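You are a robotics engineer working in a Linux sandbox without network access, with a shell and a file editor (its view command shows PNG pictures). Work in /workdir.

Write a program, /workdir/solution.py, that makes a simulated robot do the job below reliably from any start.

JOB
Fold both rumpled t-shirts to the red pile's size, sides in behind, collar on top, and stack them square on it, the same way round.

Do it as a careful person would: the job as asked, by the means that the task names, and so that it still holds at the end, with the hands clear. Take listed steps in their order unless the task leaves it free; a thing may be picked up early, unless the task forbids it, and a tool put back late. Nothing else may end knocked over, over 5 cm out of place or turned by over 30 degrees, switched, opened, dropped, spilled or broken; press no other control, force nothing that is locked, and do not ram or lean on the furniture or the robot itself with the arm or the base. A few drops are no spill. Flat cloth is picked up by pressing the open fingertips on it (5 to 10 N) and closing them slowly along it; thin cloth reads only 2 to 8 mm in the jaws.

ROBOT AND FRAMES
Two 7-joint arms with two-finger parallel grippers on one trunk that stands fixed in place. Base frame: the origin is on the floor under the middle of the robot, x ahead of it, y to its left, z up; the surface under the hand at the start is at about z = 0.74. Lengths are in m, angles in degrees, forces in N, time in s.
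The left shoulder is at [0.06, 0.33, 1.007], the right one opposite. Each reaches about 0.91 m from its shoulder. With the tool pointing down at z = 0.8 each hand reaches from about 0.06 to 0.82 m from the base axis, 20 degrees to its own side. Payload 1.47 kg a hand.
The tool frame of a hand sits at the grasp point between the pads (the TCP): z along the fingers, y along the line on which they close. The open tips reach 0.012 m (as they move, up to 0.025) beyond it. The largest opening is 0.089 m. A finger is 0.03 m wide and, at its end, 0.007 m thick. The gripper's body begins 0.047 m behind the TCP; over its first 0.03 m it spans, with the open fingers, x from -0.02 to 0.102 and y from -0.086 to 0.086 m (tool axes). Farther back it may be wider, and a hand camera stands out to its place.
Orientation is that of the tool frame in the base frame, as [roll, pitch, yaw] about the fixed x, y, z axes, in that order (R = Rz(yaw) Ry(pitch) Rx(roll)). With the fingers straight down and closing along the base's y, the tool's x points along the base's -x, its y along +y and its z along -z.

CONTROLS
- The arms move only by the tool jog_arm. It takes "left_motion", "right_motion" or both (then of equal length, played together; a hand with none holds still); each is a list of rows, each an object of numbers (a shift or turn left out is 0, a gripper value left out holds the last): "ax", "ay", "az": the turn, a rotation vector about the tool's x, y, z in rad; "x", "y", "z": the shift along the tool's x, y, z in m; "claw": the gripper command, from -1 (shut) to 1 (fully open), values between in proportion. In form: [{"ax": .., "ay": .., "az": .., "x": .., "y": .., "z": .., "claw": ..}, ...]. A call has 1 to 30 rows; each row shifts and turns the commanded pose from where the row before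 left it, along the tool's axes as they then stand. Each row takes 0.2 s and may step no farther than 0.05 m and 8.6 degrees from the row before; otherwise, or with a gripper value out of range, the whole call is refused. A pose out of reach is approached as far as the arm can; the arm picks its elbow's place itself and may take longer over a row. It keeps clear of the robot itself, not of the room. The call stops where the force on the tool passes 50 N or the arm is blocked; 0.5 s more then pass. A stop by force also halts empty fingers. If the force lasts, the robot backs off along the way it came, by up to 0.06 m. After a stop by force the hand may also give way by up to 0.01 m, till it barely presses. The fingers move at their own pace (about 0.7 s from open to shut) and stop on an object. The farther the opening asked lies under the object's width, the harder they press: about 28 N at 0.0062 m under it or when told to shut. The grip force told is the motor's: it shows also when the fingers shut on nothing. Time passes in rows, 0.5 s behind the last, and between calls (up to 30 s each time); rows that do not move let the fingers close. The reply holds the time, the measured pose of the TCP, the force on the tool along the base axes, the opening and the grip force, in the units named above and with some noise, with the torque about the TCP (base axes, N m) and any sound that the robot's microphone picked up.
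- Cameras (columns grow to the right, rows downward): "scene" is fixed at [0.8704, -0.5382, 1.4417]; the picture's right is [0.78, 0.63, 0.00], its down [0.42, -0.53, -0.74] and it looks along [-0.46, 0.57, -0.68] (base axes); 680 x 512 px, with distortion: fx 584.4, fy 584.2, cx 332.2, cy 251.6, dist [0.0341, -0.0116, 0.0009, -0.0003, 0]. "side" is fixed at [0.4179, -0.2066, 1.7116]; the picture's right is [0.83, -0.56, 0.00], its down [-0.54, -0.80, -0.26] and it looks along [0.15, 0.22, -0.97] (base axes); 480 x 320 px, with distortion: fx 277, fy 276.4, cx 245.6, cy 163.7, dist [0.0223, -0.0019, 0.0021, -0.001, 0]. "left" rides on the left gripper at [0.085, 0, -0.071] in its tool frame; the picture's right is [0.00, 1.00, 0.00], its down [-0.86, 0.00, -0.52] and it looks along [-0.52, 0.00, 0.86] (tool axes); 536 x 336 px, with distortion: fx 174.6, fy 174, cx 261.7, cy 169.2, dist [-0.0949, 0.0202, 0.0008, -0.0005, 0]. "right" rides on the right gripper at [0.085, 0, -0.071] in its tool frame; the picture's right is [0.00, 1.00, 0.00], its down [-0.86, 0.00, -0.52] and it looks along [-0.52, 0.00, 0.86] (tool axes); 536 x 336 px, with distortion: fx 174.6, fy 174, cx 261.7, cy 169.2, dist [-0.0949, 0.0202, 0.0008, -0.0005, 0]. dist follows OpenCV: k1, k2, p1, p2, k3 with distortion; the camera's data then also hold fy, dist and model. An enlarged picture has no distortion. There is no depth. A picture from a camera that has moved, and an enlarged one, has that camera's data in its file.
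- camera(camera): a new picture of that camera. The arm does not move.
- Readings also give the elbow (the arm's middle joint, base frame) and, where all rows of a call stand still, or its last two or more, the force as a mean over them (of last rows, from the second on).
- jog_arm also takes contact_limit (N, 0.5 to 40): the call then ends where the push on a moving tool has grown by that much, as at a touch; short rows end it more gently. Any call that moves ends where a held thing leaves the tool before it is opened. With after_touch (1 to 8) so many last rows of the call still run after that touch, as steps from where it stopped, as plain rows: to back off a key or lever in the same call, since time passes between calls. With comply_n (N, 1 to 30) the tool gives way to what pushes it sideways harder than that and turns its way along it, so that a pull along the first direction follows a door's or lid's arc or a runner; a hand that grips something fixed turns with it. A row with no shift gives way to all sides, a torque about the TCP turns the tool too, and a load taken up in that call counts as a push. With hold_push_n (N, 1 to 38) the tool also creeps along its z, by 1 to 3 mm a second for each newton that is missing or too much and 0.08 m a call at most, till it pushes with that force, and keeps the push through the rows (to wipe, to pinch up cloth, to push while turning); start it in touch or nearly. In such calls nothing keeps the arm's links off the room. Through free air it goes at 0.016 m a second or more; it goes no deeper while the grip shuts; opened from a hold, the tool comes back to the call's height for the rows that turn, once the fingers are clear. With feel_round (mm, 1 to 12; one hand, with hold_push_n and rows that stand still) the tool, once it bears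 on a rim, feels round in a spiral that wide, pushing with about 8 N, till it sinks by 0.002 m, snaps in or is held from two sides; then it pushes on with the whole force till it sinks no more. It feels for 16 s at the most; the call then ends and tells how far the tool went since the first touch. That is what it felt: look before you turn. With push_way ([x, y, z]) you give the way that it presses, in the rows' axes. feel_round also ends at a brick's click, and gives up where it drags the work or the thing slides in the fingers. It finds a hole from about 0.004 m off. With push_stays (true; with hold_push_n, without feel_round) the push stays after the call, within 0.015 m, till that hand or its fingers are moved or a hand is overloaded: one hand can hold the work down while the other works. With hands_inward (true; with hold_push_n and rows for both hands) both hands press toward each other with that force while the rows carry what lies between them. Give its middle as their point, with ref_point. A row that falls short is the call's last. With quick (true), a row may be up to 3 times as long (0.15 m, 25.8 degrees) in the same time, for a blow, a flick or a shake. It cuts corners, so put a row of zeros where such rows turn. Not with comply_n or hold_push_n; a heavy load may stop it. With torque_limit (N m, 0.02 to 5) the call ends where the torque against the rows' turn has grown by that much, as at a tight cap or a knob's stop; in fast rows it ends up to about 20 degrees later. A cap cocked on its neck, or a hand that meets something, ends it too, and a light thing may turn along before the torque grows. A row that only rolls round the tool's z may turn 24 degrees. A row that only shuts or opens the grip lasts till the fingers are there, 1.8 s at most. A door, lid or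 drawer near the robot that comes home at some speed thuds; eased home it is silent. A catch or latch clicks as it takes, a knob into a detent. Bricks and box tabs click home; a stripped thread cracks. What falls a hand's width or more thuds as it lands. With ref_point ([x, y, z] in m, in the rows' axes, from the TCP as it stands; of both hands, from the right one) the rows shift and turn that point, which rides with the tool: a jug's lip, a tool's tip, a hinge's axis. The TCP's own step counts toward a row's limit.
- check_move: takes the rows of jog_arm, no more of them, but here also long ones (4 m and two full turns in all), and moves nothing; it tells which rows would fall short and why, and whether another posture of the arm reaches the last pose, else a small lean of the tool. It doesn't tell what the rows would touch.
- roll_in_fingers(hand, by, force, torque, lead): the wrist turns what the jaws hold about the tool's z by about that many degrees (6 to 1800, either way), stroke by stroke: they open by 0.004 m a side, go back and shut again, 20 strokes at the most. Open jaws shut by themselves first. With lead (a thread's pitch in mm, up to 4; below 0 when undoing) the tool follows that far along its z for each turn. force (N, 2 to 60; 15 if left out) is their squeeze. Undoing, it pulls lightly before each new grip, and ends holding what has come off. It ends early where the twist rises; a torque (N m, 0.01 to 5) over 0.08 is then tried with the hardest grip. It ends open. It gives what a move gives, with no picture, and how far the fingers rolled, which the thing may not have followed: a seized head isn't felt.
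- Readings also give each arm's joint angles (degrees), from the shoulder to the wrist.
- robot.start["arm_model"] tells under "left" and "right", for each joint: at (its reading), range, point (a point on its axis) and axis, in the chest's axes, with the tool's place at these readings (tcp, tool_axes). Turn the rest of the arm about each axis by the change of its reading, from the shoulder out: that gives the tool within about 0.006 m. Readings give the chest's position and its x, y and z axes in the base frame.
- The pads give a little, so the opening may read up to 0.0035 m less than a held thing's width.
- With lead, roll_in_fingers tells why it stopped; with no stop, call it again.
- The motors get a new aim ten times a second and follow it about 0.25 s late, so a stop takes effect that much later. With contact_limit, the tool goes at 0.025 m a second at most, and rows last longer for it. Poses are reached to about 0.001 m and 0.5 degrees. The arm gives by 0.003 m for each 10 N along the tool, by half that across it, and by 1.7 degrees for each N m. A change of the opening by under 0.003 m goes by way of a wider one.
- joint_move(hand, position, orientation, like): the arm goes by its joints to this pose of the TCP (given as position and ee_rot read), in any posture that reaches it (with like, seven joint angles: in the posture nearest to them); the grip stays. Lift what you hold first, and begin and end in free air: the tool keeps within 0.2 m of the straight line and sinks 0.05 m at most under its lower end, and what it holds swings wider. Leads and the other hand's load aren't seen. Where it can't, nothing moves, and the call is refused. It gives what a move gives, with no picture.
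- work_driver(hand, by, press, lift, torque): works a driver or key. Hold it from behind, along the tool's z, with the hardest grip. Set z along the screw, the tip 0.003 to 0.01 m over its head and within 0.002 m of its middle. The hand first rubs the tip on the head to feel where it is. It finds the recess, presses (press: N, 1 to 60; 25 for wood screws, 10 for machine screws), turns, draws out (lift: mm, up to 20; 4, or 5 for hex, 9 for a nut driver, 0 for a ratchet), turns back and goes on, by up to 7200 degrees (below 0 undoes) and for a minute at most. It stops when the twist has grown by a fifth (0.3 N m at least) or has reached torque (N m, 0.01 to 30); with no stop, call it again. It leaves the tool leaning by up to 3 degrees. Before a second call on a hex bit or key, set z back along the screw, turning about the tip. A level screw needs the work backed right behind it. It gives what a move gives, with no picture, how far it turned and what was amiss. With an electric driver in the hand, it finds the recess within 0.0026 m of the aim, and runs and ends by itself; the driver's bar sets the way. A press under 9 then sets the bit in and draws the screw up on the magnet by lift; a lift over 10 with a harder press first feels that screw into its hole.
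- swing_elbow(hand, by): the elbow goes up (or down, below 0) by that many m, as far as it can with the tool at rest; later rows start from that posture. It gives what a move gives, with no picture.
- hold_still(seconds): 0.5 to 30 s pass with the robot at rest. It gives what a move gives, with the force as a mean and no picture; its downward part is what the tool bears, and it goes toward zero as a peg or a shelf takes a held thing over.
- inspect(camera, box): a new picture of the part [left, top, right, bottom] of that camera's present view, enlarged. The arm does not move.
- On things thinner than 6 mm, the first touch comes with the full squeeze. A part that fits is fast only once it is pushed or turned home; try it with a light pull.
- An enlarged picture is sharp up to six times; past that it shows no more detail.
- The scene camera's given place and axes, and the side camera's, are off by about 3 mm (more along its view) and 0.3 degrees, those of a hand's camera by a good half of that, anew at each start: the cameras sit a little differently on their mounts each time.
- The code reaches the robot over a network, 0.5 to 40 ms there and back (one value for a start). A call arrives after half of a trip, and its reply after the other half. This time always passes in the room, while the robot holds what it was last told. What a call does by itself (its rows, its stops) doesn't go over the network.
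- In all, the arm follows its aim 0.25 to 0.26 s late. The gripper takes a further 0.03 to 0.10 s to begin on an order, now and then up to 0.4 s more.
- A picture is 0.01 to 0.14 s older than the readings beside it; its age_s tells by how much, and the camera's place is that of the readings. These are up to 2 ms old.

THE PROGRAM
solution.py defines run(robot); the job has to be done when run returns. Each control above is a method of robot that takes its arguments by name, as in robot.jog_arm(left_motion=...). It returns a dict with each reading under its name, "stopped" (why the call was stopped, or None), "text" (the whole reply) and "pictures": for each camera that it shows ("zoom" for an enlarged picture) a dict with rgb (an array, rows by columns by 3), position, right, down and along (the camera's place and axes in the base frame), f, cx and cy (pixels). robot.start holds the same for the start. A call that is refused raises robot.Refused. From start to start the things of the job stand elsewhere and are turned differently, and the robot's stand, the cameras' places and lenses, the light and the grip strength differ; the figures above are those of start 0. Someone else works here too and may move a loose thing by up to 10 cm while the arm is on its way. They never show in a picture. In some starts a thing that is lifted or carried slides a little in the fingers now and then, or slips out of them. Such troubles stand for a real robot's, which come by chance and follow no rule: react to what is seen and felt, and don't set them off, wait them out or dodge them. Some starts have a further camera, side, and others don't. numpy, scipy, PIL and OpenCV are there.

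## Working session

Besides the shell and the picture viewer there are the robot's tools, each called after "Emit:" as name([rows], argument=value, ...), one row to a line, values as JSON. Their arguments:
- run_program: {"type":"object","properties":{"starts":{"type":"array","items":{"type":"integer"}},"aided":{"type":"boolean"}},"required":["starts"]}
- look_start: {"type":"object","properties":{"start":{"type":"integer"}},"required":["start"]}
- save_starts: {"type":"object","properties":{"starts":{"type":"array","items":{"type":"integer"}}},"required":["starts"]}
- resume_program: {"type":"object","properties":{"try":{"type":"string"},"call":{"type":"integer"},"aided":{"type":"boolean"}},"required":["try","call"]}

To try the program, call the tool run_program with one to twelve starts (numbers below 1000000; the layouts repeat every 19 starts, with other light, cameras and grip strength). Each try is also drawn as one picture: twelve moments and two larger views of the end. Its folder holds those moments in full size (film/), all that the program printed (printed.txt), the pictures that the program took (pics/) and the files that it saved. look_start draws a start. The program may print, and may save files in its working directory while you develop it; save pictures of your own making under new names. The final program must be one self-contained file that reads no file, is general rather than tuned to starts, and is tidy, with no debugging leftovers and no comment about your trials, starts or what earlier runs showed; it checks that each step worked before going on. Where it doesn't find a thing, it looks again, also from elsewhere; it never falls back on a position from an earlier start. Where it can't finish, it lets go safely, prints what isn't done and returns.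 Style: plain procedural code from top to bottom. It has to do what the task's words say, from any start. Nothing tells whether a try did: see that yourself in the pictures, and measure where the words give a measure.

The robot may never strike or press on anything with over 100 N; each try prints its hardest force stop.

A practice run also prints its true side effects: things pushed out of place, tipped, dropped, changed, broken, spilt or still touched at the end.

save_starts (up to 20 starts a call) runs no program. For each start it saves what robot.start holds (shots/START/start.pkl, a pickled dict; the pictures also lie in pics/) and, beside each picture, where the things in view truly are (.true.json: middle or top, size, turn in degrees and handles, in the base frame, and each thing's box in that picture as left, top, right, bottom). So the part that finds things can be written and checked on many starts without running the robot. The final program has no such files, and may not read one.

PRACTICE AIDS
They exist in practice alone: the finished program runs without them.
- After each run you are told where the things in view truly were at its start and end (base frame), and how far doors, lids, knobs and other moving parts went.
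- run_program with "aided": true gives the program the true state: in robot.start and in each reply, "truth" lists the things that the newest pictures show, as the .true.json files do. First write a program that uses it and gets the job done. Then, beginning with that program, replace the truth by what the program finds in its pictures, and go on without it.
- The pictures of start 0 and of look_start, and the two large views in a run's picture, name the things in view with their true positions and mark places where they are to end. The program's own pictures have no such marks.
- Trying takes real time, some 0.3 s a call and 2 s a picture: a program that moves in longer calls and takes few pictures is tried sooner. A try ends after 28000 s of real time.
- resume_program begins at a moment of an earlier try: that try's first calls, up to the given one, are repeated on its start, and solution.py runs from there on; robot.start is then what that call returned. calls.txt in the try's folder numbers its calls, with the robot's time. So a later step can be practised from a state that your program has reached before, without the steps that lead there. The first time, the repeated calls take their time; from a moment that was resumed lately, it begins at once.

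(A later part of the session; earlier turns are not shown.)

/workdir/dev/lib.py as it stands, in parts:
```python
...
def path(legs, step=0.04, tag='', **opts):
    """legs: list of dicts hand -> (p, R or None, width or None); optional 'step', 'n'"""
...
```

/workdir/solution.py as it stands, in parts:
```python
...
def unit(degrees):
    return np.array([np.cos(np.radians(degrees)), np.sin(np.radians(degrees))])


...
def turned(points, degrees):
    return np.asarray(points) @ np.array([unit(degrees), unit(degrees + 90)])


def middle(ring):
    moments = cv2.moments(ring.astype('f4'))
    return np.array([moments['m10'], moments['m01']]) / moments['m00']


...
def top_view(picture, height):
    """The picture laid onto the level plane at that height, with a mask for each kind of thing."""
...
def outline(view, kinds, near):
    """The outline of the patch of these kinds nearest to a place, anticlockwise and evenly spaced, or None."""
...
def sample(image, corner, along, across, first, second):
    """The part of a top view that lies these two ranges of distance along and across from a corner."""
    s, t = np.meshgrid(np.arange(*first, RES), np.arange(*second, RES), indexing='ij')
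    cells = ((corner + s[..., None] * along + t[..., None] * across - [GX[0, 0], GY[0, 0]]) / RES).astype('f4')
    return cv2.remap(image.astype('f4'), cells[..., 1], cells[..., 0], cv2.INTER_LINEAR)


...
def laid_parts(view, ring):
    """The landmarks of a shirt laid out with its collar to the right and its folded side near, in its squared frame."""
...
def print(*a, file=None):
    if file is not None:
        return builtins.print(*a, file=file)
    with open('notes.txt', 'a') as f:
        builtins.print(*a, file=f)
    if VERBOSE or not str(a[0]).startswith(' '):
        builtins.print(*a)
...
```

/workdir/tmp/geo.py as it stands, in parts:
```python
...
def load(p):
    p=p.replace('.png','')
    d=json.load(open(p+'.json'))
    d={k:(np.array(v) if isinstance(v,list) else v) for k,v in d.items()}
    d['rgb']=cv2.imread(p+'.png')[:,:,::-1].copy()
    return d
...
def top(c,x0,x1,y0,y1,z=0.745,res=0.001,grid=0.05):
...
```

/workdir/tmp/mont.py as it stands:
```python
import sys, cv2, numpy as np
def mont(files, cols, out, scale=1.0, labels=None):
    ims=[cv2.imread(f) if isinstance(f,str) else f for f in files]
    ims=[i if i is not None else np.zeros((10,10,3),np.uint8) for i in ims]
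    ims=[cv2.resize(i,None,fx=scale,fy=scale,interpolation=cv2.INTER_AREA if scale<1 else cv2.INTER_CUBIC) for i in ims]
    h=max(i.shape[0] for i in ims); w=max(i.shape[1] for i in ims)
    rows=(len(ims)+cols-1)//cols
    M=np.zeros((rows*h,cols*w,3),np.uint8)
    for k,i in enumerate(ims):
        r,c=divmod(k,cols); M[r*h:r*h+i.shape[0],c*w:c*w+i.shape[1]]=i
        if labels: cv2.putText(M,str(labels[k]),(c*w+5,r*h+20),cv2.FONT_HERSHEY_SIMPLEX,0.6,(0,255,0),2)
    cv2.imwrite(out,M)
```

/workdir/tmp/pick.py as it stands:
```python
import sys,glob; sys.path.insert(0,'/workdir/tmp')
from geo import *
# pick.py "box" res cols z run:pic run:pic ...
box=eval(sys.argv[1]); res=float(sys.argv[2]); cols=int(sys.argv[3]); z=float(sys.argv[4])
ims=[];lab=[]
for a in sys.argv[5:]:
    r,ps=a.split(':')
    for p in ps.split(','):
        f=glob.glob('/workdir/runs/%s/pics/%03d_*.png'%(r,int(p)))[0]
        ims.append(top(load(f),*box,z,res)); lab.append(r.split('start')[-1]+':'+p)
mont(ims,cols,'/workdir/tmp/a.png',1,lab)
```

```bash
cd /workdir && ls runs/031_start800015/pics | tr '\n' ' '; echo; ls runs/031_start200026/pics | head -40 | tr '\n' ' '; cat tmp/geo.py
```

```text
000_left.json 000_left.png 000_right.json 000_right.png 000_scene.json 000_scene.png 000_side.json 000_side.png 005_right.json 005_right.png 007_right.json 007_right.png 008_zoom.json 008_zoom.png 012_left.json 012_left.png 014_left.json 014_left.png 015_zoom.json 015_zoom.png 019_right.json 019_right.png 021_right.json 021_right.png 022_zoom.json 022_zoom.png 026_left.json 026_left.png 039_right.json 039_right.png 053_scene.json 053_scene.png 058_right.json 058_right.png 059_zoom.json 059_zoom.png 063_right.json 063_right.png 077_scene.json 077_scene.png 082_right.json 082_right.png 083_zoom.json 083_zoom.png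 087_right.json 087_right.png 100_right.json 100_right.png 101_zoom.json 101_zoom.png 105_right.json 105_right.png 117_right.json 117_right.png 118_zoom.json 118_zoom.png 120_right.json 120_right.png 121_zoom.json 121_zoom.png 123_right.json 123_right.png 131_right.json 131_right.png 132_zoom.json 132_zoom.png 134_right.json 134_right.png 135_zoom.json 135_zoom.png 139_right.json 139_right.png 151_scene.json 151_scene.png 155_right.json 155_right.png 156_zoom.json 156_zoom.png 159_right.json 159_right.png 166_right.json 166_right.png 167_zoom.json 167_zoom.png 170_left.json 170_left.png 172_left.json 172_left.png 173_zoom.json 173_zoom.png 175_left.json 175_left.png 177_left.json 177_left.png 178_zoom.json 178_zoom.png 182_right.json 182_right.png 193_left.json 193_left.png 204_scene.json 204_scene.png 208_right.json 208_right.png 209_zoom.json 209_zoom.png 213_right.json 213_right.png 224_scene.json 224_scene.png 228_right.json 228_right.png 229_zoom.json 229_zoom.png 233_right.json 233_right.png 246_right.json 246_right.png 247_zoom.json 247_zoom.png 250_right.json 250_right.png 262_right.json 262_right.png 263_zoom.json 263_zoom.png 265_right.json 265_right.png 266_zoom.json 266_zoom.png 268_right.json 268_right.png 275_right.json 275_right.png 276_zoom.json 276_zoom.png 278_right.json 278_right.png 279_zoom.json 279_zoom.png 282_right.json 282_right.png 294_scene.json 294_scene.png 298_right.json 298_right.png 299_zoom.json 299_zoom.png 301_right.json 301_right.png 308_right.json 308_right.png 309_zoom.json 309_zoom.png 311_right.json 311_right.png 317_right.json 317_right.png 318_zoom.json 318_zoom.png 
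000_left.json 000_left.png 000_right.json 000_right.png 000_scene.json 000_scene.png 000_side.json 000_side.png 005_right.json 005_right.png 007_right.json 007_right.png 008_zoom.json 008_zoom.png 012_left.json 012_left.png 013_zoom.json 013_zoom.png 017_right.json 017_right.png 019_right.json 019_right.png 020_zoom.json 020_zoom.png 024_left.json 024_left.png 035_right.json 035_right.png 047_scene.json 047_scene.png 052_right.json 052_right.png 053_zoom.json 053_zoom.png 057_right.json 057_right.png 071_scene.json 071_scene.png 076_right.json 076_right.png import json, cv2, numpy as np, sys
sys.path.insert(0,'/workdir/tmp')
from mont import mont
def load(p):
    p=p.replace('.png','')
    d=json.load(open(p+'.json'))
    d={k:(np.array(v) if isinstance(v,list) else v) for k,v in d.items()}
    d['rgb']=cv2.imread(p+'.png')[:,:,::-1].copy()
    return d
def project(c,P):
    D=P-c['position']
    z=D@c['along']; x=D@c['right']/z; y=D@c['down']/z
    bad=(z<0.01)|(x*x+y*y>4.5)
    if 'dist' in c:
        k1,k2,p1,p2,k3=c['dist']; r2=x*x+y*y; g=1+k1*r2+k2*r2*r2+k3*r2**3
        x,y=x*g+2*p1*x*y+p2*(r2+2*x*x), y*g+p1*(r2+2*y*y)+2*p2*x*y
    u=c['f']*x+c['cx']; v=c.get('fy',c['f'])*y+c['cy']
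    return np.where(bad,-1,u),np.where(bad,-1,v)
def top(c,x0,x1,y0,y1,z=0.745,res=0.001,grid=0.05):
    # picture up = +x, picture left = +y (the robot's view)
    xs=np.arange(x1,x0,-res); ys=np.arange(y1,y0,-res)
    X,Y=np.meshgrid(xs,ys,indexing='ij')
    u,v=project(c,np.stack([X,Y,np.full_like(X,z)],-1))
    im=cv2.remap(c['rgb'][:,:,::-1].copy(),u.astype('f4'),v.astype('f4'),cv2.INTER_CUBIC)
    if grid:
        o=im.copy()
        for x in np.arange(np.ceil(x0/grid)*grid,x1,grid):
            r=int(round((x1-x)/res)); cv2.line(o,(0,r),(im.shape[1],r),(255,255,0),1)
        for y in np.arange(np.ceil(y0/grid)*grid,y1,grid):
            q=int(round((y1-y)/res)); cv2.line(o,(q,0),(q,im.shape[0]),(255,255,0),1)
        im=cv2.addWeighted(o,0.25,im,0.75,0)
        for x in np.arange(np.ceil(x0/grid)*grid,x1,grid):
            r=int(round((x1-x)/res)); cv2.putText(im,'%.2f'%x,(0,r),cv2.FONT_HERSHEY_SIMPLEX,0.35,(0,255,255),1)
        for y in np.arange(np.ceil(y0/grid)*grid,y1,grid):
            q=int(round((y1-y)/res)); cv2.putText(im,'%.2f'%y,(q-12,10),cv2.FONT_HERSHEY_SIMPLEX,0.35,(0,255,255),1)
    return im
```

```bash
cd /workdir && python3 - <<'E'
import sys; sys.path.insert(0,'/workdir/tmp')
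from geo import *
r='runs/031_start800015/pics/'
ims=[top(load(r+'178_zoom'),0.24,0.74,0.1,0.6,0.75,0.001), top(load(r+'209_zoom'),0.35,0.85,-0.4,0.1,0.746,0.001), top(load(r+'229_zoom'),0.35,0.85,-0.4,0.1,0.746,0.001), top(load(r+'022_zoom'),0.24,0.74,-0.5,0.0,0.746,0.001), top(load(r+'059_zoom'),0.35,0.85,-0.4,0.1,0.746,0.001), top(load(r+'083_zoom'),0.35,0.85,-0.4,0.1,0.746,0.001)]
mont(ims,3,'/workdir/tmp/a.png',1,['']*9)
E
```

```text
(no output)
```

View /workdir/tmp/a.png

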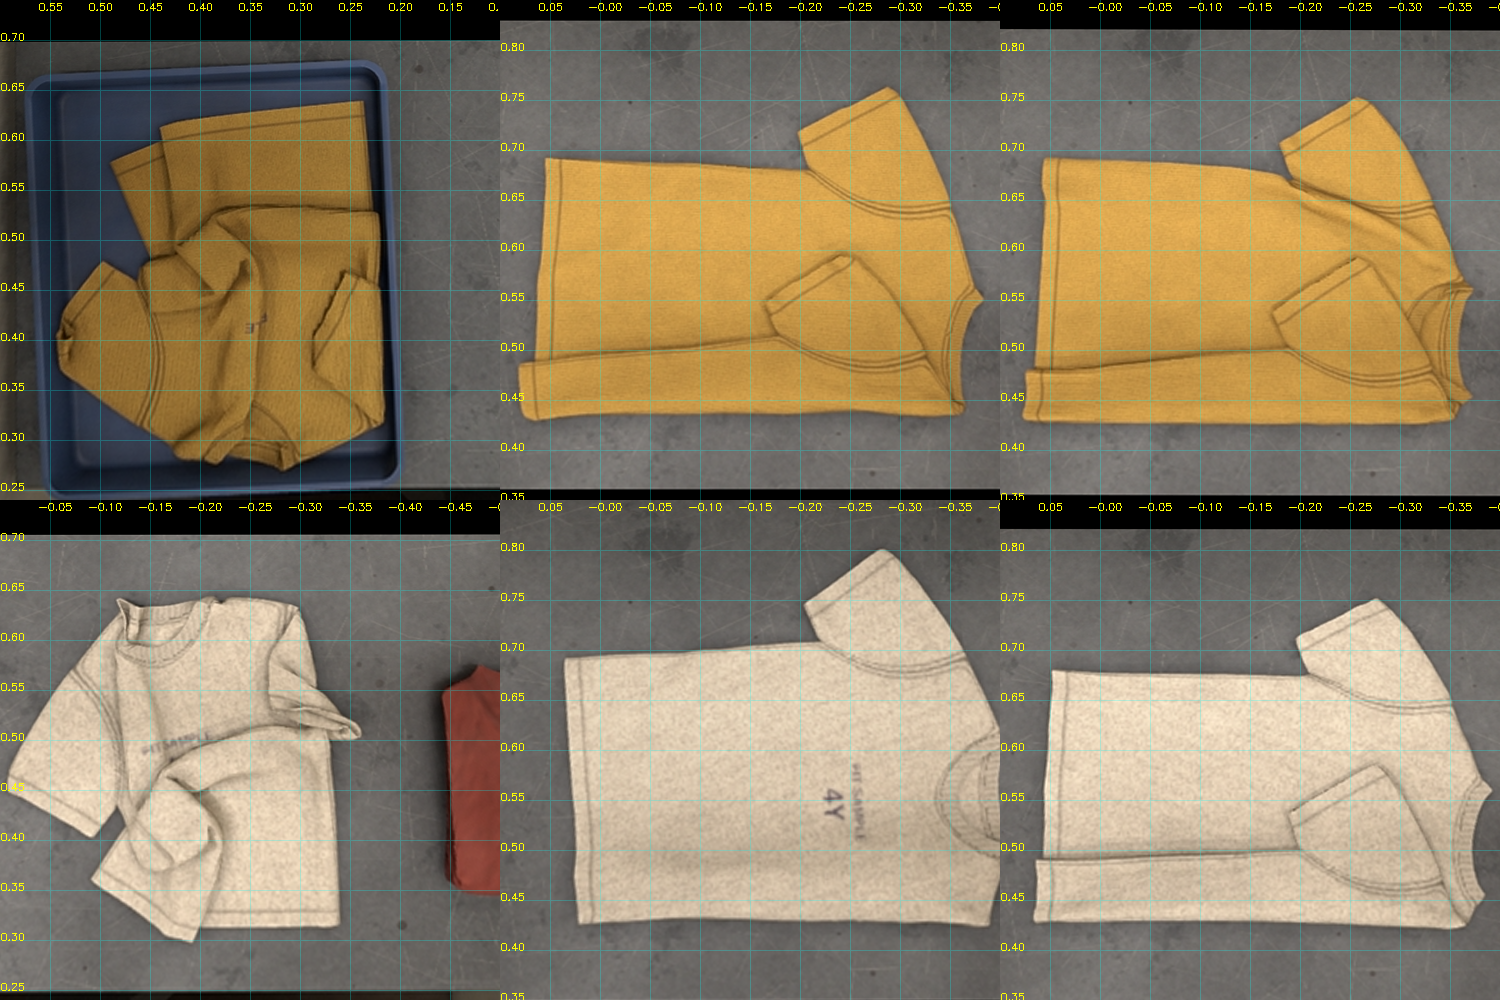

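```bash
cd /workdir && cat > tmp/t13.py <<'E'
import sys,glob,pickle; sys.path.insert(0,'/workdir/tmp'); sys.path.insert(0,'/workdir')
from geo import *
import solution as S, builtins
buf=[]; S.print=lambda *a,**k: buf.append(' '.join(map(str,a)))
out=[]
for pat in sys.argv[1:]:
  for r in sorted(glob.glob('/workdir/runs/'+pat)):
    for f in sorted(glob.glob(r+'/pics/*zoom.png')):
        v=S.top_view(load(f),0.006)
        for n in ('cream','yellow'):
            ring=S.outline(v,(n,),(0.55,-0.2))
            if ring is None: continue
            sz=np.ptp(ring,axis=0)
            if sz[1]>0.41 and 0.26<sz[0]<0.42 and ring[:,0].min()>0.38 and S.middle(ring)[1]<0 and int(f[-12:-9])>25:
                buf.clear()
                try: p=S.laid_parts(v,ring)
                except S.Setback as e: continue
                t=p['turn']
                a=(S.turned(p['far_tip'],t),S.unit(t),S.unit(t+90),(-0.13,0.03),(-0.02,0.11))
                out.append(dict(name=r.split('start')[-1]+':'+f[-12:-9],n=n,f=f,rgb=S.sample(v['rgb'],*a),light=S.sample(v['light'],*a),neat=p['neat'],up=p['face_up'],tip=p['far_tip'],collar=p['collar']))
pickle.dump(out,open('/workdir/tmp/necks.pkl','wb')); print(len(out))
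E
python3 tmp/t13.py '026*' '031*' && python3 - <<'E'
import sys,pickle; sys.path.insert(0,'/workdir/tmp')
from geo import *
o=pickle.load(open('/workdir/tmp/necks.pkl','rb'))
o=[x for x in o if x['neat']]
o.sort(key=lambda x:not x['up'])
mont([cv2.resize(np.ascontiguousarray(x['rgb'][::-1,::-1,::-1]).astype('u1'),None,fx=1.7,fy=1.7,interpolation=cv2.INTER_CUBIC) for x in o],12,'/workdir/tmp/a.png',1,[x['name'] for x in o]); print(len(o))
E
```

```text
80
43
```

View /workdir/tmp/a.png

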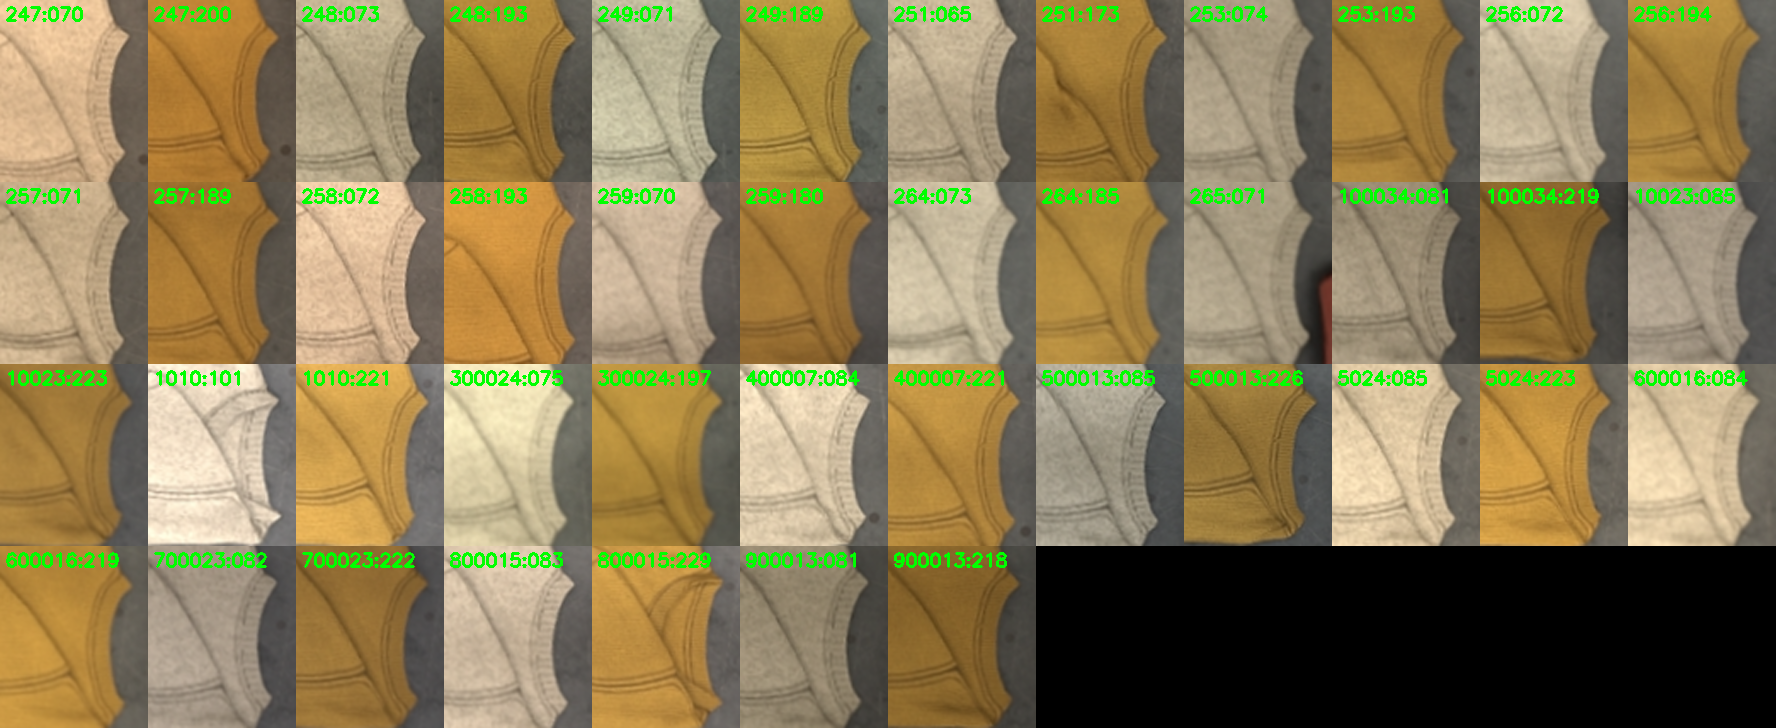

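```bash
cd /workdir && head -34 runs/031_start1010/notes.txt | cut -c1-220; ls runs/031_start1010/pics/*zoom.png | head -12; python3 tmp/pick.py "(0.33,0.85,-0.47,0.1)" 0.0012 4 0.746 031_start1010:20,53,77,101 2>&1 | tail -2
```

```text
   area: edge 0.246 hem 0.030 between -0.028 0.099
  hang cream [ 0.383 -0.353] [ 0.667 -0.297] False
   drift left [ 0.383 -0.353] [0.0015 0.    ] match 1.00
   pressed [(0.0016, 4.8)]
   widths [0.0031]
   drift right [ 0.667 -0.297] [-0.0045 -0.018 ] match 0.96
   pressed [(0.0008, 4.4)]
   widths [0.0036]
   span 0.377 0.0031 0.0036
   far side: slants -0.003 0.011 cuff 0.116 True
   laid: turn -1.9 length 0.461 width 0.249 near 0.423 hem 0.025 tips [[0.079, 0.0], [0.184, 0.016]] cuff [0.365 0.151] print 0.0354 0.0119 neat False
  hang cream [ 0.593 -0.014] [ 0.625 -0.402] False
   drift right [ 0.625 -0.402] [-0.006  0.003] match 0.99
   pressed [(0.0011, 4.1), (0.001, 4.6)]
   widths [0.0044, 0.0047]
   span 0.403 0.0044 0.0047
   far side: slants -0.001 0.008 cuff 0.087 True
   laid: turn -0.0 length 0.450 width 0.228 near 0.412 hem 0.024 tips [[0.026, 0.003], [0.129, 0.0]] cuff [0.315 0.116] print 0.0000 0.0000 neat False
  hang cream [ 0.571 -0.004] [ 0.572 -0.39 ] False
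   drift right [ 0.572 -0.39 ] [0. 0.] match 1.00
   pressed [(0.0011, 6.4), (0.0008, 5.7)]
   widths [0.0034, 0.004]
   span 0.398 0.0034 0.004
   far side: slants 0.002 0.000 cuff 0.068 True
   laid: turn 0.2 length 0.446 width 0.254 near 0.403 hem 0.028 tips [[0.025, 0.0], [0.13, 0.003]] cuff [0.322 0.119] print 0.0000 0.0000 neat True
   drift right [ 0.718 -0.286] [0.    0.003] match 0.99
   pressed [(0.0023, 5.8), (0.002, 4.5)]
   widths [0.0026, 0.0021]
   ! right hand out of reach, approached as far as the arm can: row 15 (row 15: the arm can't take that pose from this posture; short by 0.024 m and 3.0 degrees)
Folding the side of the cream shirt: the left hand fell short.
   size cream [0.168 0.441] fill 0.91
   drift right [ 0.546 -0.389] [-0.0015 -0.0015] match 0.99
   pressed [(0.0046, 4.9), (0.0033, 4.1)]
   widths [0.0037, 0.0029]
runs/031_start1010/pics/008_zoom.png
runs/031_start1010/pics/013_zoom.png
runs/031_start1010/pics/018_zoom.png
runs/031_start1010/pics/052_zoom.png
runs/031_start1010/pics/075_zoom.png
runs/031_start1010/pics/101_zoom.png
runs/031_start1010/pics/124_zoom.png
runs/031_start1010/pics/139_zoom.png
runs/031_start1010/pics/142_zoom.png
runs/031_start1010/pics/153_zoom.png
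runs/031_start1010/pics/156_zoom.png
runs/031_start1010/pics/175_zoom.png
      ~~~~~~~~~~~~~~~~~~~~~~~~~~~~~~~~~~~~~~~~~~~~~~~~~~~~~~~~^^^
IndexError: list index out of range
```

View /workdir/tmp/a.png

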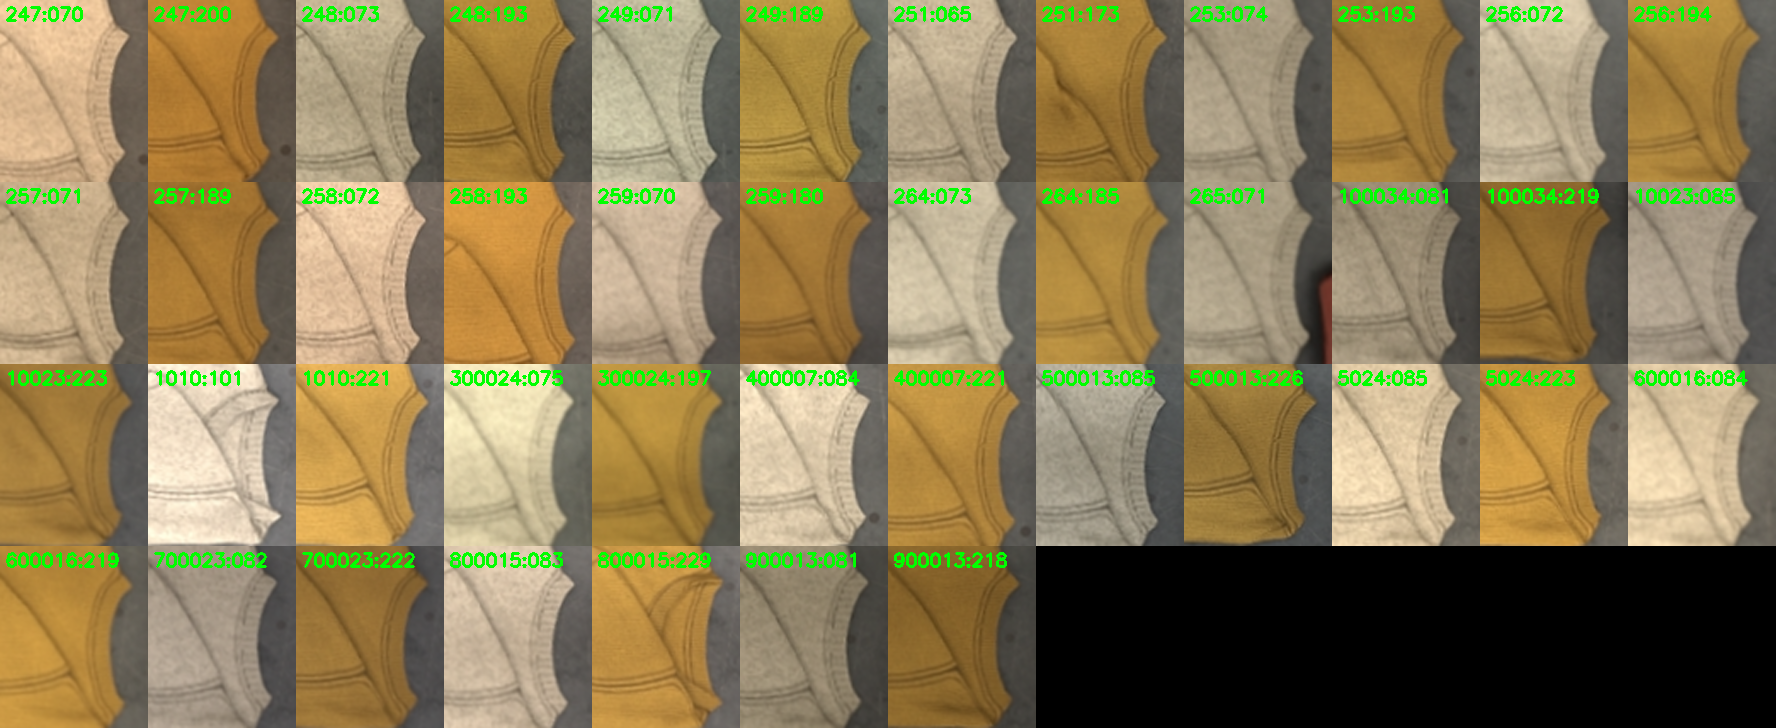

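```bash
cd /workdir && python3 tmp/pick.py "(0.33,0.85,-0.47,0.1)" 0.0012 4 0.746 031_start1010:18,52,75,101 031_start200026:20,53,77,101 2>&1 | tail -2;  ls runs/031_start200026/pics/*zoom.png | head -12
```

```text
runs/031_start200026/pics/008_zoom.png
runs/031_start200026/pics/013_zoom.png
runs/031_start200026/pics/020_zoom.png
runs/031_start200026/pics/053_zoom.png
runs/031_start200026/pics/077_zoom.png
runs/031_start200026/pics/102_zoom.png
runs/031_start200026/pics/124_zoom.png
runs/031_start200026/pics/147_zoom.png
runs/031_start200026/pics/165_zoom.png
runs/031_start200026/pics/185_zoom.png
runs/031_start200026/pics/206_zoom.png
runs/031_start200026/pics/225_zoom.png
```

View /workdir/tmp/a.png

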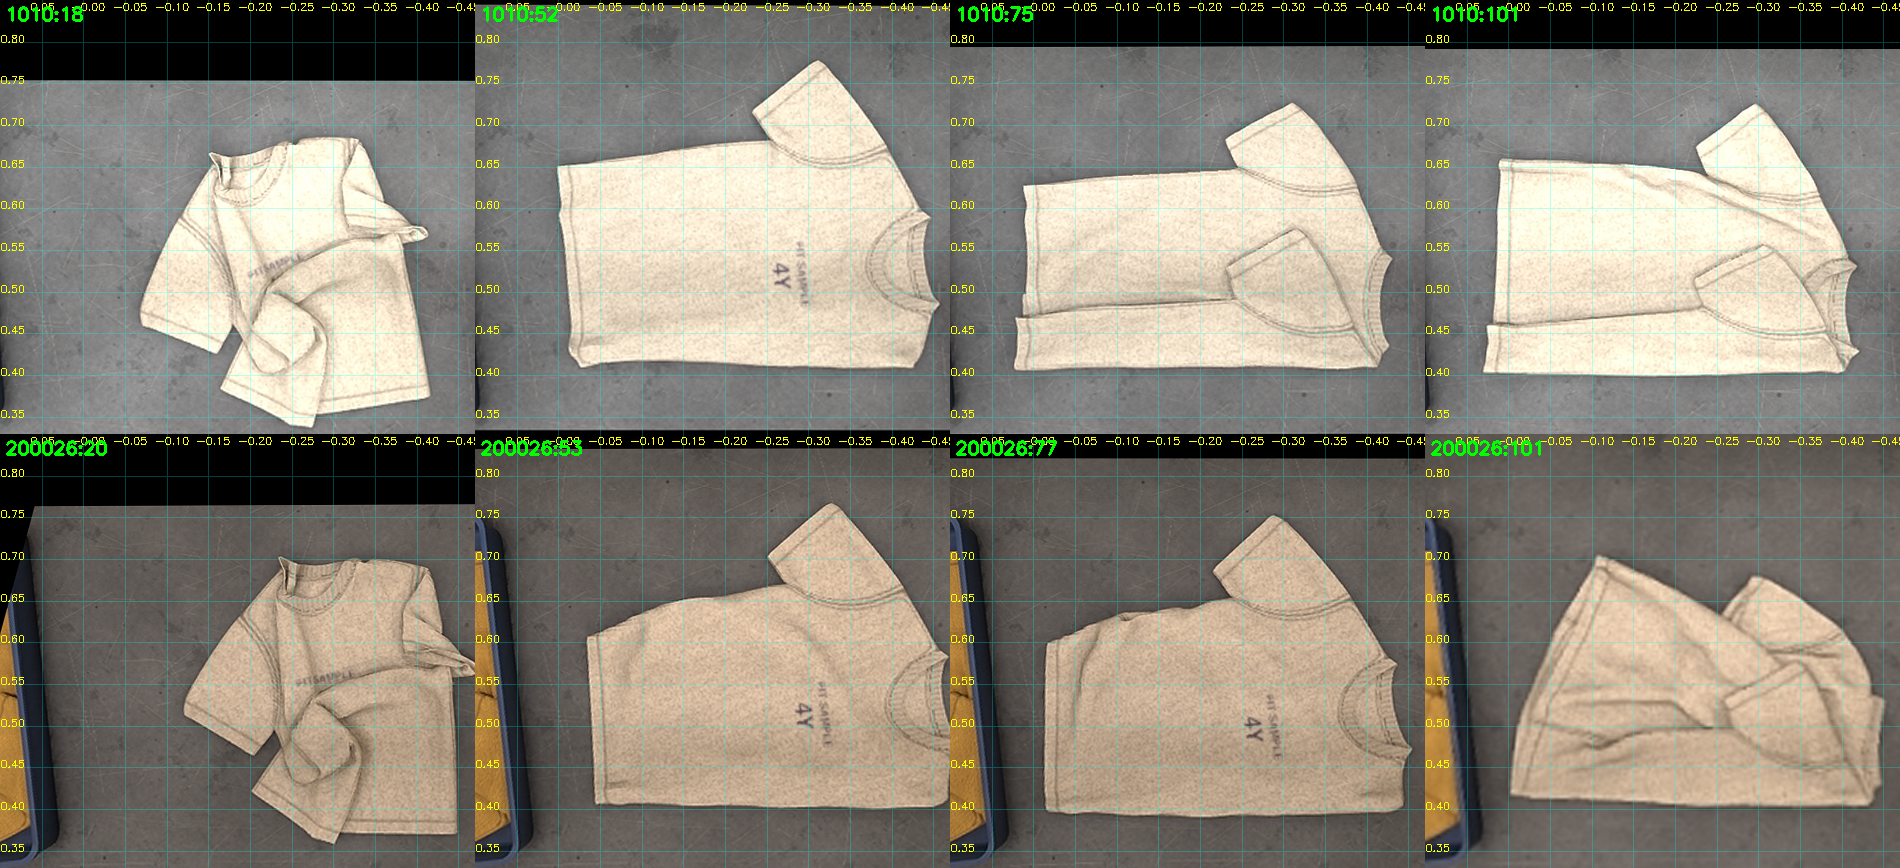

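```bash
cd /workdir && python3 - <<'E'
import sys,pickle; sys.path.insert(0,'/workdir/tmp')
from geo import *
o=pickle.load(open('/workdir/tmp/necks.pkl','rb'))
R=0.0015
def sub(im,xr,yr): return im[int(round((xr[0]+0.13)/R)):int(round((xr[1]+0.13)/R)),int(round((yr[0]+0.02)/R)):int(round((yr[1]+0.02)/R))]
rows=[]
for x in o:
    L=x['light']; D=cv2.morphologyEx(L,cv2.MORPH_BLACKHAT,np.ones((7,7)))
    a=sub(D,(-0.033,-0.003),(0.036,0.05)); b=sub(D,(-0.06,-0.03),(0.018,0.036)); c=sub(D,(0.0,0.02),(0.06,0.1))
    up=x['up'] or x['name'] in('1010:101','800015:229')
    rows.append((up,x['n'][0],x['name'],x['neat'],a.max(0).mean(),b.max(1).mean(),c.max(0).mean(),a.mean(),c.mean()))
for r in sorted(rows,key=lambda r:(r[0],r[4])): print(r[:4],' '.join('%.3f'%v for v in r[4:]),'ratio %.2f %.2f'%(r[4]/r[5],r[4]/r[6]))
E
```

```text
(False, 'y', '300024:197', np.True_) 0.009 0.043 0.010 0.002 0.003 ratio 0.20 0.88
(False, 'y', '700023:222', np.True_) 0.009 0.069 0.037 0.002 0.012 ratio 0.14 0.25
(False, 'y', '247:200', np.True_) 0.010 0.070 0.011 0.003 0.003 ratio 0.14 0.86
(False, 'y', '259:180', np.True_) 0.010 0.055 0.014 0.003 0.004 ratio 0.18 0.70
(False, 'y', '256:194', np.True_) 0.010 0.058 0.008 0.003 0.003 ratio 0.18 1.24
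(False, 'y', '100034:219', np.True_) 0.010 0.062 0.058 0.002 0.021 ratio 0.17 0.18
(False, 'y', '800015:209', np.False_) 0.011 0.059 0.061 0.003 0.021 ratio 0.19 0.19
(False, 'y', '600016:219', np.True_) 0.013 0.049 0.010 0.003 0.003 ratio 0.26 1.24
(False, 'y', '400007:221', np.True_) 0.013 0.074 0.012 0.004 0.005 ratio 0.18 1.12
(False, 'y', '251:173', np.True_) 0.014 0.073 0.014 0.004 0.005 ratio 0.19 0.94
(False, 'y', '1010:221', np.True_) 0.014 0.071 0.037 0.005 0.011 ratio 0.20 0.39
(False, 'y', '257:189', np.True_) 0.015 0.071 0.021 0.004 0.007 ratio 0.21 0.70
(False, 'y', '10023:223', np.True_) 0.016 0.055 0.028 0.004 0.008 ratio 0.28 0.56
(False, 'y', '248:193', np.True_) 0.016 0.076 0.023 0.006 0.006 ratio 0.21 0.69
(False, 'y', '253:193', np.True_) 0.016 0.059 0.015 0.004 0.005 ratio 0.27 1.06
(False, 'y', '264:185', np.True_) 0.016 0.054 0.019 0.004 0.006 ratio 0.30 0.84
(False, 'y', '5024:223', np.True_) 0.016 0.066 0.026 0.005 0.007 ratio 0.25 0.63
(False, 'y', '249:189', np.True_) 0.017 0.097 0.015 0.007 0.005 ratio 0.18 1.16
(False, 'y', '258:193', np.True_) 0.018 0.069 0.016 0.006 0.007 ratio 0.26 1.11
(False, 'y', '900013:218', np.True_) 0.018 0.074 0.031 0.007 0.009 ratio 0.25 0.58
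(False, 'y', '500013:226', np.True_) 0.019 0.102 0.051 0.007 0.017 ratio 0.18 0.37
(False, 'c', '300024:075', np.True_) 0.029 0.043 0.031 0.011 0.010 ratio 0.69 0.95
(False, 'c', '260:108', np.False_) 0.032 0.055 0.036 0.010 0.015 ratio 0.59 0.90
(False, 'c', '600016:084', np.True_) 0.035 0.049 0.059 0.013 0.021 ratio 0.71 0.58
(False, 'c', '100034:081', np.True_) 0.037 0.064 0.108 0.014 0.040 ratio 0.58 0.34
(False, 'c', '200026:102', np.False_) 0.038 0.031 0.121 0.009 0.046 ratio 1.21 0.31
(False, 'c', '256:072', np.True_) 0.038 0.056 0.080 0.013 0.028 ratio 0.68 0.47
(False, 'c', '1010:075', np.False_) 0.039 0.067 0.098 0.013 0.037 ratio 0.58 0.40
(False, 'c', '247:070', np.True_) 0.040 0.057 0.027 0.017 0.010 ratio 0.69 1.47
(False, 'c', '264:073', np.True_) 0.040 0.053 0.038 0.016 0.012 ratio 0.74 1.05
(False, 'c', '253:074', np.True_) 0.040 0.061 0.040 0.017 0.014 ratio 0.65 0.99
(False, 'c', '10023:085', np.True_) 0.041 0.045 0.055 0.017 0.020 ratio 0.90 0.74
(False, 'c', '5024:085', np.True_) 0.041 0.073 0.054 0.017 0.018 ratio 0.56 0.75
(False, 'c', '259:070', np.True_) 0.041 0.059 0.025 0.017 0.009 ratio 0.70 1.67
(False, 'c', '900013:081', np.True_) 0.041 0.071 0.043 0.018 0.012 ratio 0.58 0.97
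(False, 'c', '265:071', np.True_) 0.041 0.045 0.054 0.016 0.017 ratio 0.92 0.76
(False, 'c', '700023:082', np.True_) 0.044 0.056 0.060 0.018 0.021 ratio 0.79 0.74
(False, 'c', '258:072', np.True_) 0.044 0.087 0.053 0.017 0.019 ratio 0.51 0.84
(False, 'c', '248:073', np.True_) 0.046 0.080 0.045 0.019 0.014 ratio 0.58 1.03
(False, 'c', '500013:085', np.True_) 0.047 0.093 0.067 0.018 0.025 ratio 0.51 0.70
(False, 'c', '257:071', np.True_) 0.049 0.068 0.054 0.021 0.018 ratio 0.71 0.90
(False, 'c', '800015:083', np.True_) 0.049 0.067 0.074 0.018 0.026 ratio 0.72 0.66
(False, 'c', '260:143', np.False_) 0.049 0.053 0.030 0.019 0.010 ratio 0.93 1.63
(False, 'c', '251:065', np.True_) 0.051 0.074 0.042 0.020 0.014 ratio 0.69 1.21
(False, 'c', '400007:084', np.True_) 0.052 0.066 0.093 0.021 0.038 ratio 0.78 0.55
(False, 'c', '249:071', np.True_) 0.052 0.076 0.060 0.023 0.020 ratio 0.68 0.86
(False, 'c', '200026:225', np.False_) 0.076 0.064 0.110 0.027 0.045 ratio 1.18 0.69
(False, 'c', '200026:124', np.False_) 0.078 0.065 0.069 0.028 0.027 ratio 1.20 1.13
(False, 'c', '200026:165', np.False_) 0.082 0.055 0.132 0.027 0.044 ratio 1.49 0.62
(False, 'c', '200026:206', np.False_) 0.090 0.057 0.132 0.024 0.042 ratio 1.57 0.68
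(False, 'c', '260:068', np.False_) 0.163 0.066 0.103 0.044 0.039 ratio 2.46 1.59
(True, 'y', '800015:229', np.True_) 0.083 0.063 0.074 0.026 0.030 ratio 1.30 1.12
(np.True_, 'c', '300024:052', np.False_) 0.094 0.043 0.021 0.027 0.008 ratio 2.17 4.55
(np.True_, 'c', '264:054', np.False_) 0.106 0.050 0.023 0.030 0.009 ratio 2.10 4.56
(np.True_, 'c', '600016:061', np.False_) 0.108 0.052 0.017 0.029 0.005 ratio 2.09 6.36
(np.True_, 'c', '10023:061', np.False_) 0.110 0.051 0.022 0.031 0.009 ratio 2.17 4.95
(np.True_, 'c', '265:051', np.False_) 0.110 0.045 0.022 0.032 0.009 ratio 2.48 5.01
(np.True_, 'c', '256:052', np.False_) 0.111 0.047 0.025 0.029 0.010 ratio 2.35 4.46
(np.True_, 'c', '259:049', np.False_) 0.114 0.053 0.030 0.033 0.012 ratio 2.15 3.81
(True, 'c', '1010:101', np.True_) 0.115 0.072 0.097 0.035 0.034 ratio 1.59 1.18
(np.True_, 'c', '253:055', np.False_) 0.122 0.053 0.029 0.035 0.011 ratio 2.31 4.20
(np.True_, 'c', '100034:057', np.False_) 0.122 0.065 0.025 0.034 0.010 ratio 1.87 4.94
(np.True_, 'c', '800015:059', np.False_) 0.123 0.058 0.030 0.036 0.012 ratio 2.13 4.13
(np.True_, 'c', '1010:052', np.False_) 0.126 0.056 0.028 0.035 0.011 ratio 2.24 4.43
(np.True_, 'c', '257:051', np.False_) 0.129 0.070 0.037 0.035 0.014 ratio 1.84 3.51
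(np.True_, 'c', '247:051', np.False_) 0.130 0.057 0.031 0.038 0.013 ratio 2.27 4.23
(np.True_, 'c', '900013:059', np.False_) 0.131 0.067 0.034 0.035 0.014 ratio 1.97 3.84
(np.True_, 'c', '251:046', np.False_) 0.133 0.063 0.032 0.039 0.012 ratio 2.12 4.12
(np.True_, 'c', '700023:059', np.False_) 0.134 0.064 0.025 0.038 0.010 ratio 2.09 5.32
(np.True_, 'c', '248:051', np.False_) 0.137 0.071 0.033 0.038 0.013 ratio 1.93 4.18
(np.True_, 'c', '5024:059', np.False_) 0.138 0.069 0.027 0.038 0.011 ratio 2.01 5.07
(np.True_, 'c', '260:048', np.False_) 0.140 0.068 0.033 0.039 0.013 ratio 2.06 4.21
(np.True_, 'c', '249:052', np.False_) 0.140 0.081 0.036 0.040 0.014 ratio 1.73 3.87
(np.True_, 'c', '200026:053', np.False_) 0.141 0.056 0.037 0.038 0.016 ratio 2.51 3.78
(np.True_, 'c', '400007:061', np.False_) 0.142 0.065 0.036 0.041 0.015 ratio 2.17 3.90
(np.True_, 'c', '200026:077', np.False_) 0.142 0.061 0.039 0.041 0.016 ratio 2.35 3.62
(np.True_, 'c', '258:052', np.False_) 0.143 0.063 0.031 0.040 0.013 ratio 2.26 4.69
(np.True_, 'c', '260:127', np.False_) 0.151 0.086 0.115 0.052 0.036 ratio 1.75 1.32
(np.True_, 'c', '500013:061', np.False_) 0.161 0.076 0.039 0.045 0.017 ratio 2.11 4.16
(np.True_, 'c', '260:088', np.False_) 0.171 0.093 0.112 0.048 0.031 ratio 1.83 1.53
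```

```bash
cd /workdir && python3 - <<'E'
import sys,pickle,itertools; sys.path.insert(0,'/workdir/tmp')
from geo import *
o=pickle.load(open('/workdir/tmp/necks.pkl','rb'))
R=0.0015
def sub(im,xr,yr): return im[int(round((xr[0]+0.13)/R)):int(round((xr[1]+0.13)/R)),int(round((yr[0]+0.02)/R)):int(round((yr[1]+0.02)/R))]
res=[]
for sg,k,xr,yr,mode in itertools.product((0.01,0.8,1.2),(5,7,9),((-0.033,-0.003),(-0.04,-0.005),(-0.03,0.0),(-0.04,-0.015)),((0.036,0.05),(0.033,0.048),(0.036,0.055),(0.04,0.055)),('max','mean','p90')):
    up=[];dn=[]
    for x in o:
        L=cv2.GaussianBlur(x['light'],(0,0),sg); D=cv2.morphologyEx(L,cv2.MORPH_BLACKHAT,np.ones((k,k)))
        a=sub(D,xr,yr); b=sub(D,(-0.06,-0.03),(0.018,0.036))
        v={'max':a.max(0).mean()/b.max(1).mean(),'mean':a.mean()/b.mean(),'p90':np.percentile(a,92)/np.percentile(b,92)}[mode]
        if x['up'] and not x['name'].startswith(('260','200026')) or x['name'] in('1010:101','800015:229'): up.append(v)
        elif x['neat']: dn.append(v)
    res.append((min(up)/max(dn),sg,k,xr,yr,mode,min(up),max(dn)))
for r in sorted(res)[::-1][:14]: print('%.2f'%r[0],r[1:6],'%.2f %.2f'%r[6:])
E
```

```text
3.73 (0.8, 5, (-0.04, -0.005), (0.04, 0.055), 'p90') 2.00 0.54
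3.70 (1.2, 5, (-0.04, -0.005), (0.04, 0.055), 'p90') 1.80 0.49
3.65 (0.8, 5, (-0.033, -0.003), (0.04, 0.055), 'p90') 2.00 0.55
3.47 (1.2, 5, (-0.033, -0.003), (0.04, 0.055), 'p90') 1.87 0.54
3.28 (1.2, 5, (-0.04, -0.015), (0.04, 0.055), 'p90') 1.73 0.53
3.17 (0.8, 5, (-0.04, -0.005), (0.036, 0.055), 'p90') 1.88 0.59
3.11 (1.2, 5, (-0.04, -0.005), (0.036, 0.055), 'p90') 1.76 0.57
3.10 (1.2, 5, (-0.04, -0.005), (0.036, 0.055), 'mean') 1.85 0.60
3.07 (0.8, 5, (-0.04, -0.005), (0.036, 0.055), 'mean') 1.86 0.61
3.07 (1.2, 5, (-0.04, -0.005), (0.04, 0.055), 'mean') 1.88 0.61
3.04 (0.8, 5, (-0.03, 0.0), (0.04, 0.055), 'p90') 1.90 0.62
2.98 (1.2, 5, (-0.033, -0.003), (0.036, 0.055), 'p90') 1.82 0.61
2.95 (1.2, 5, (-0.03, 0.0), (0.04, 0.055), 'p90') 1.87 0.63
2.93 (0.8, 5, (-0.04, -0.015), (0.04, 0.055), 'p90') 1.59 0.54
```

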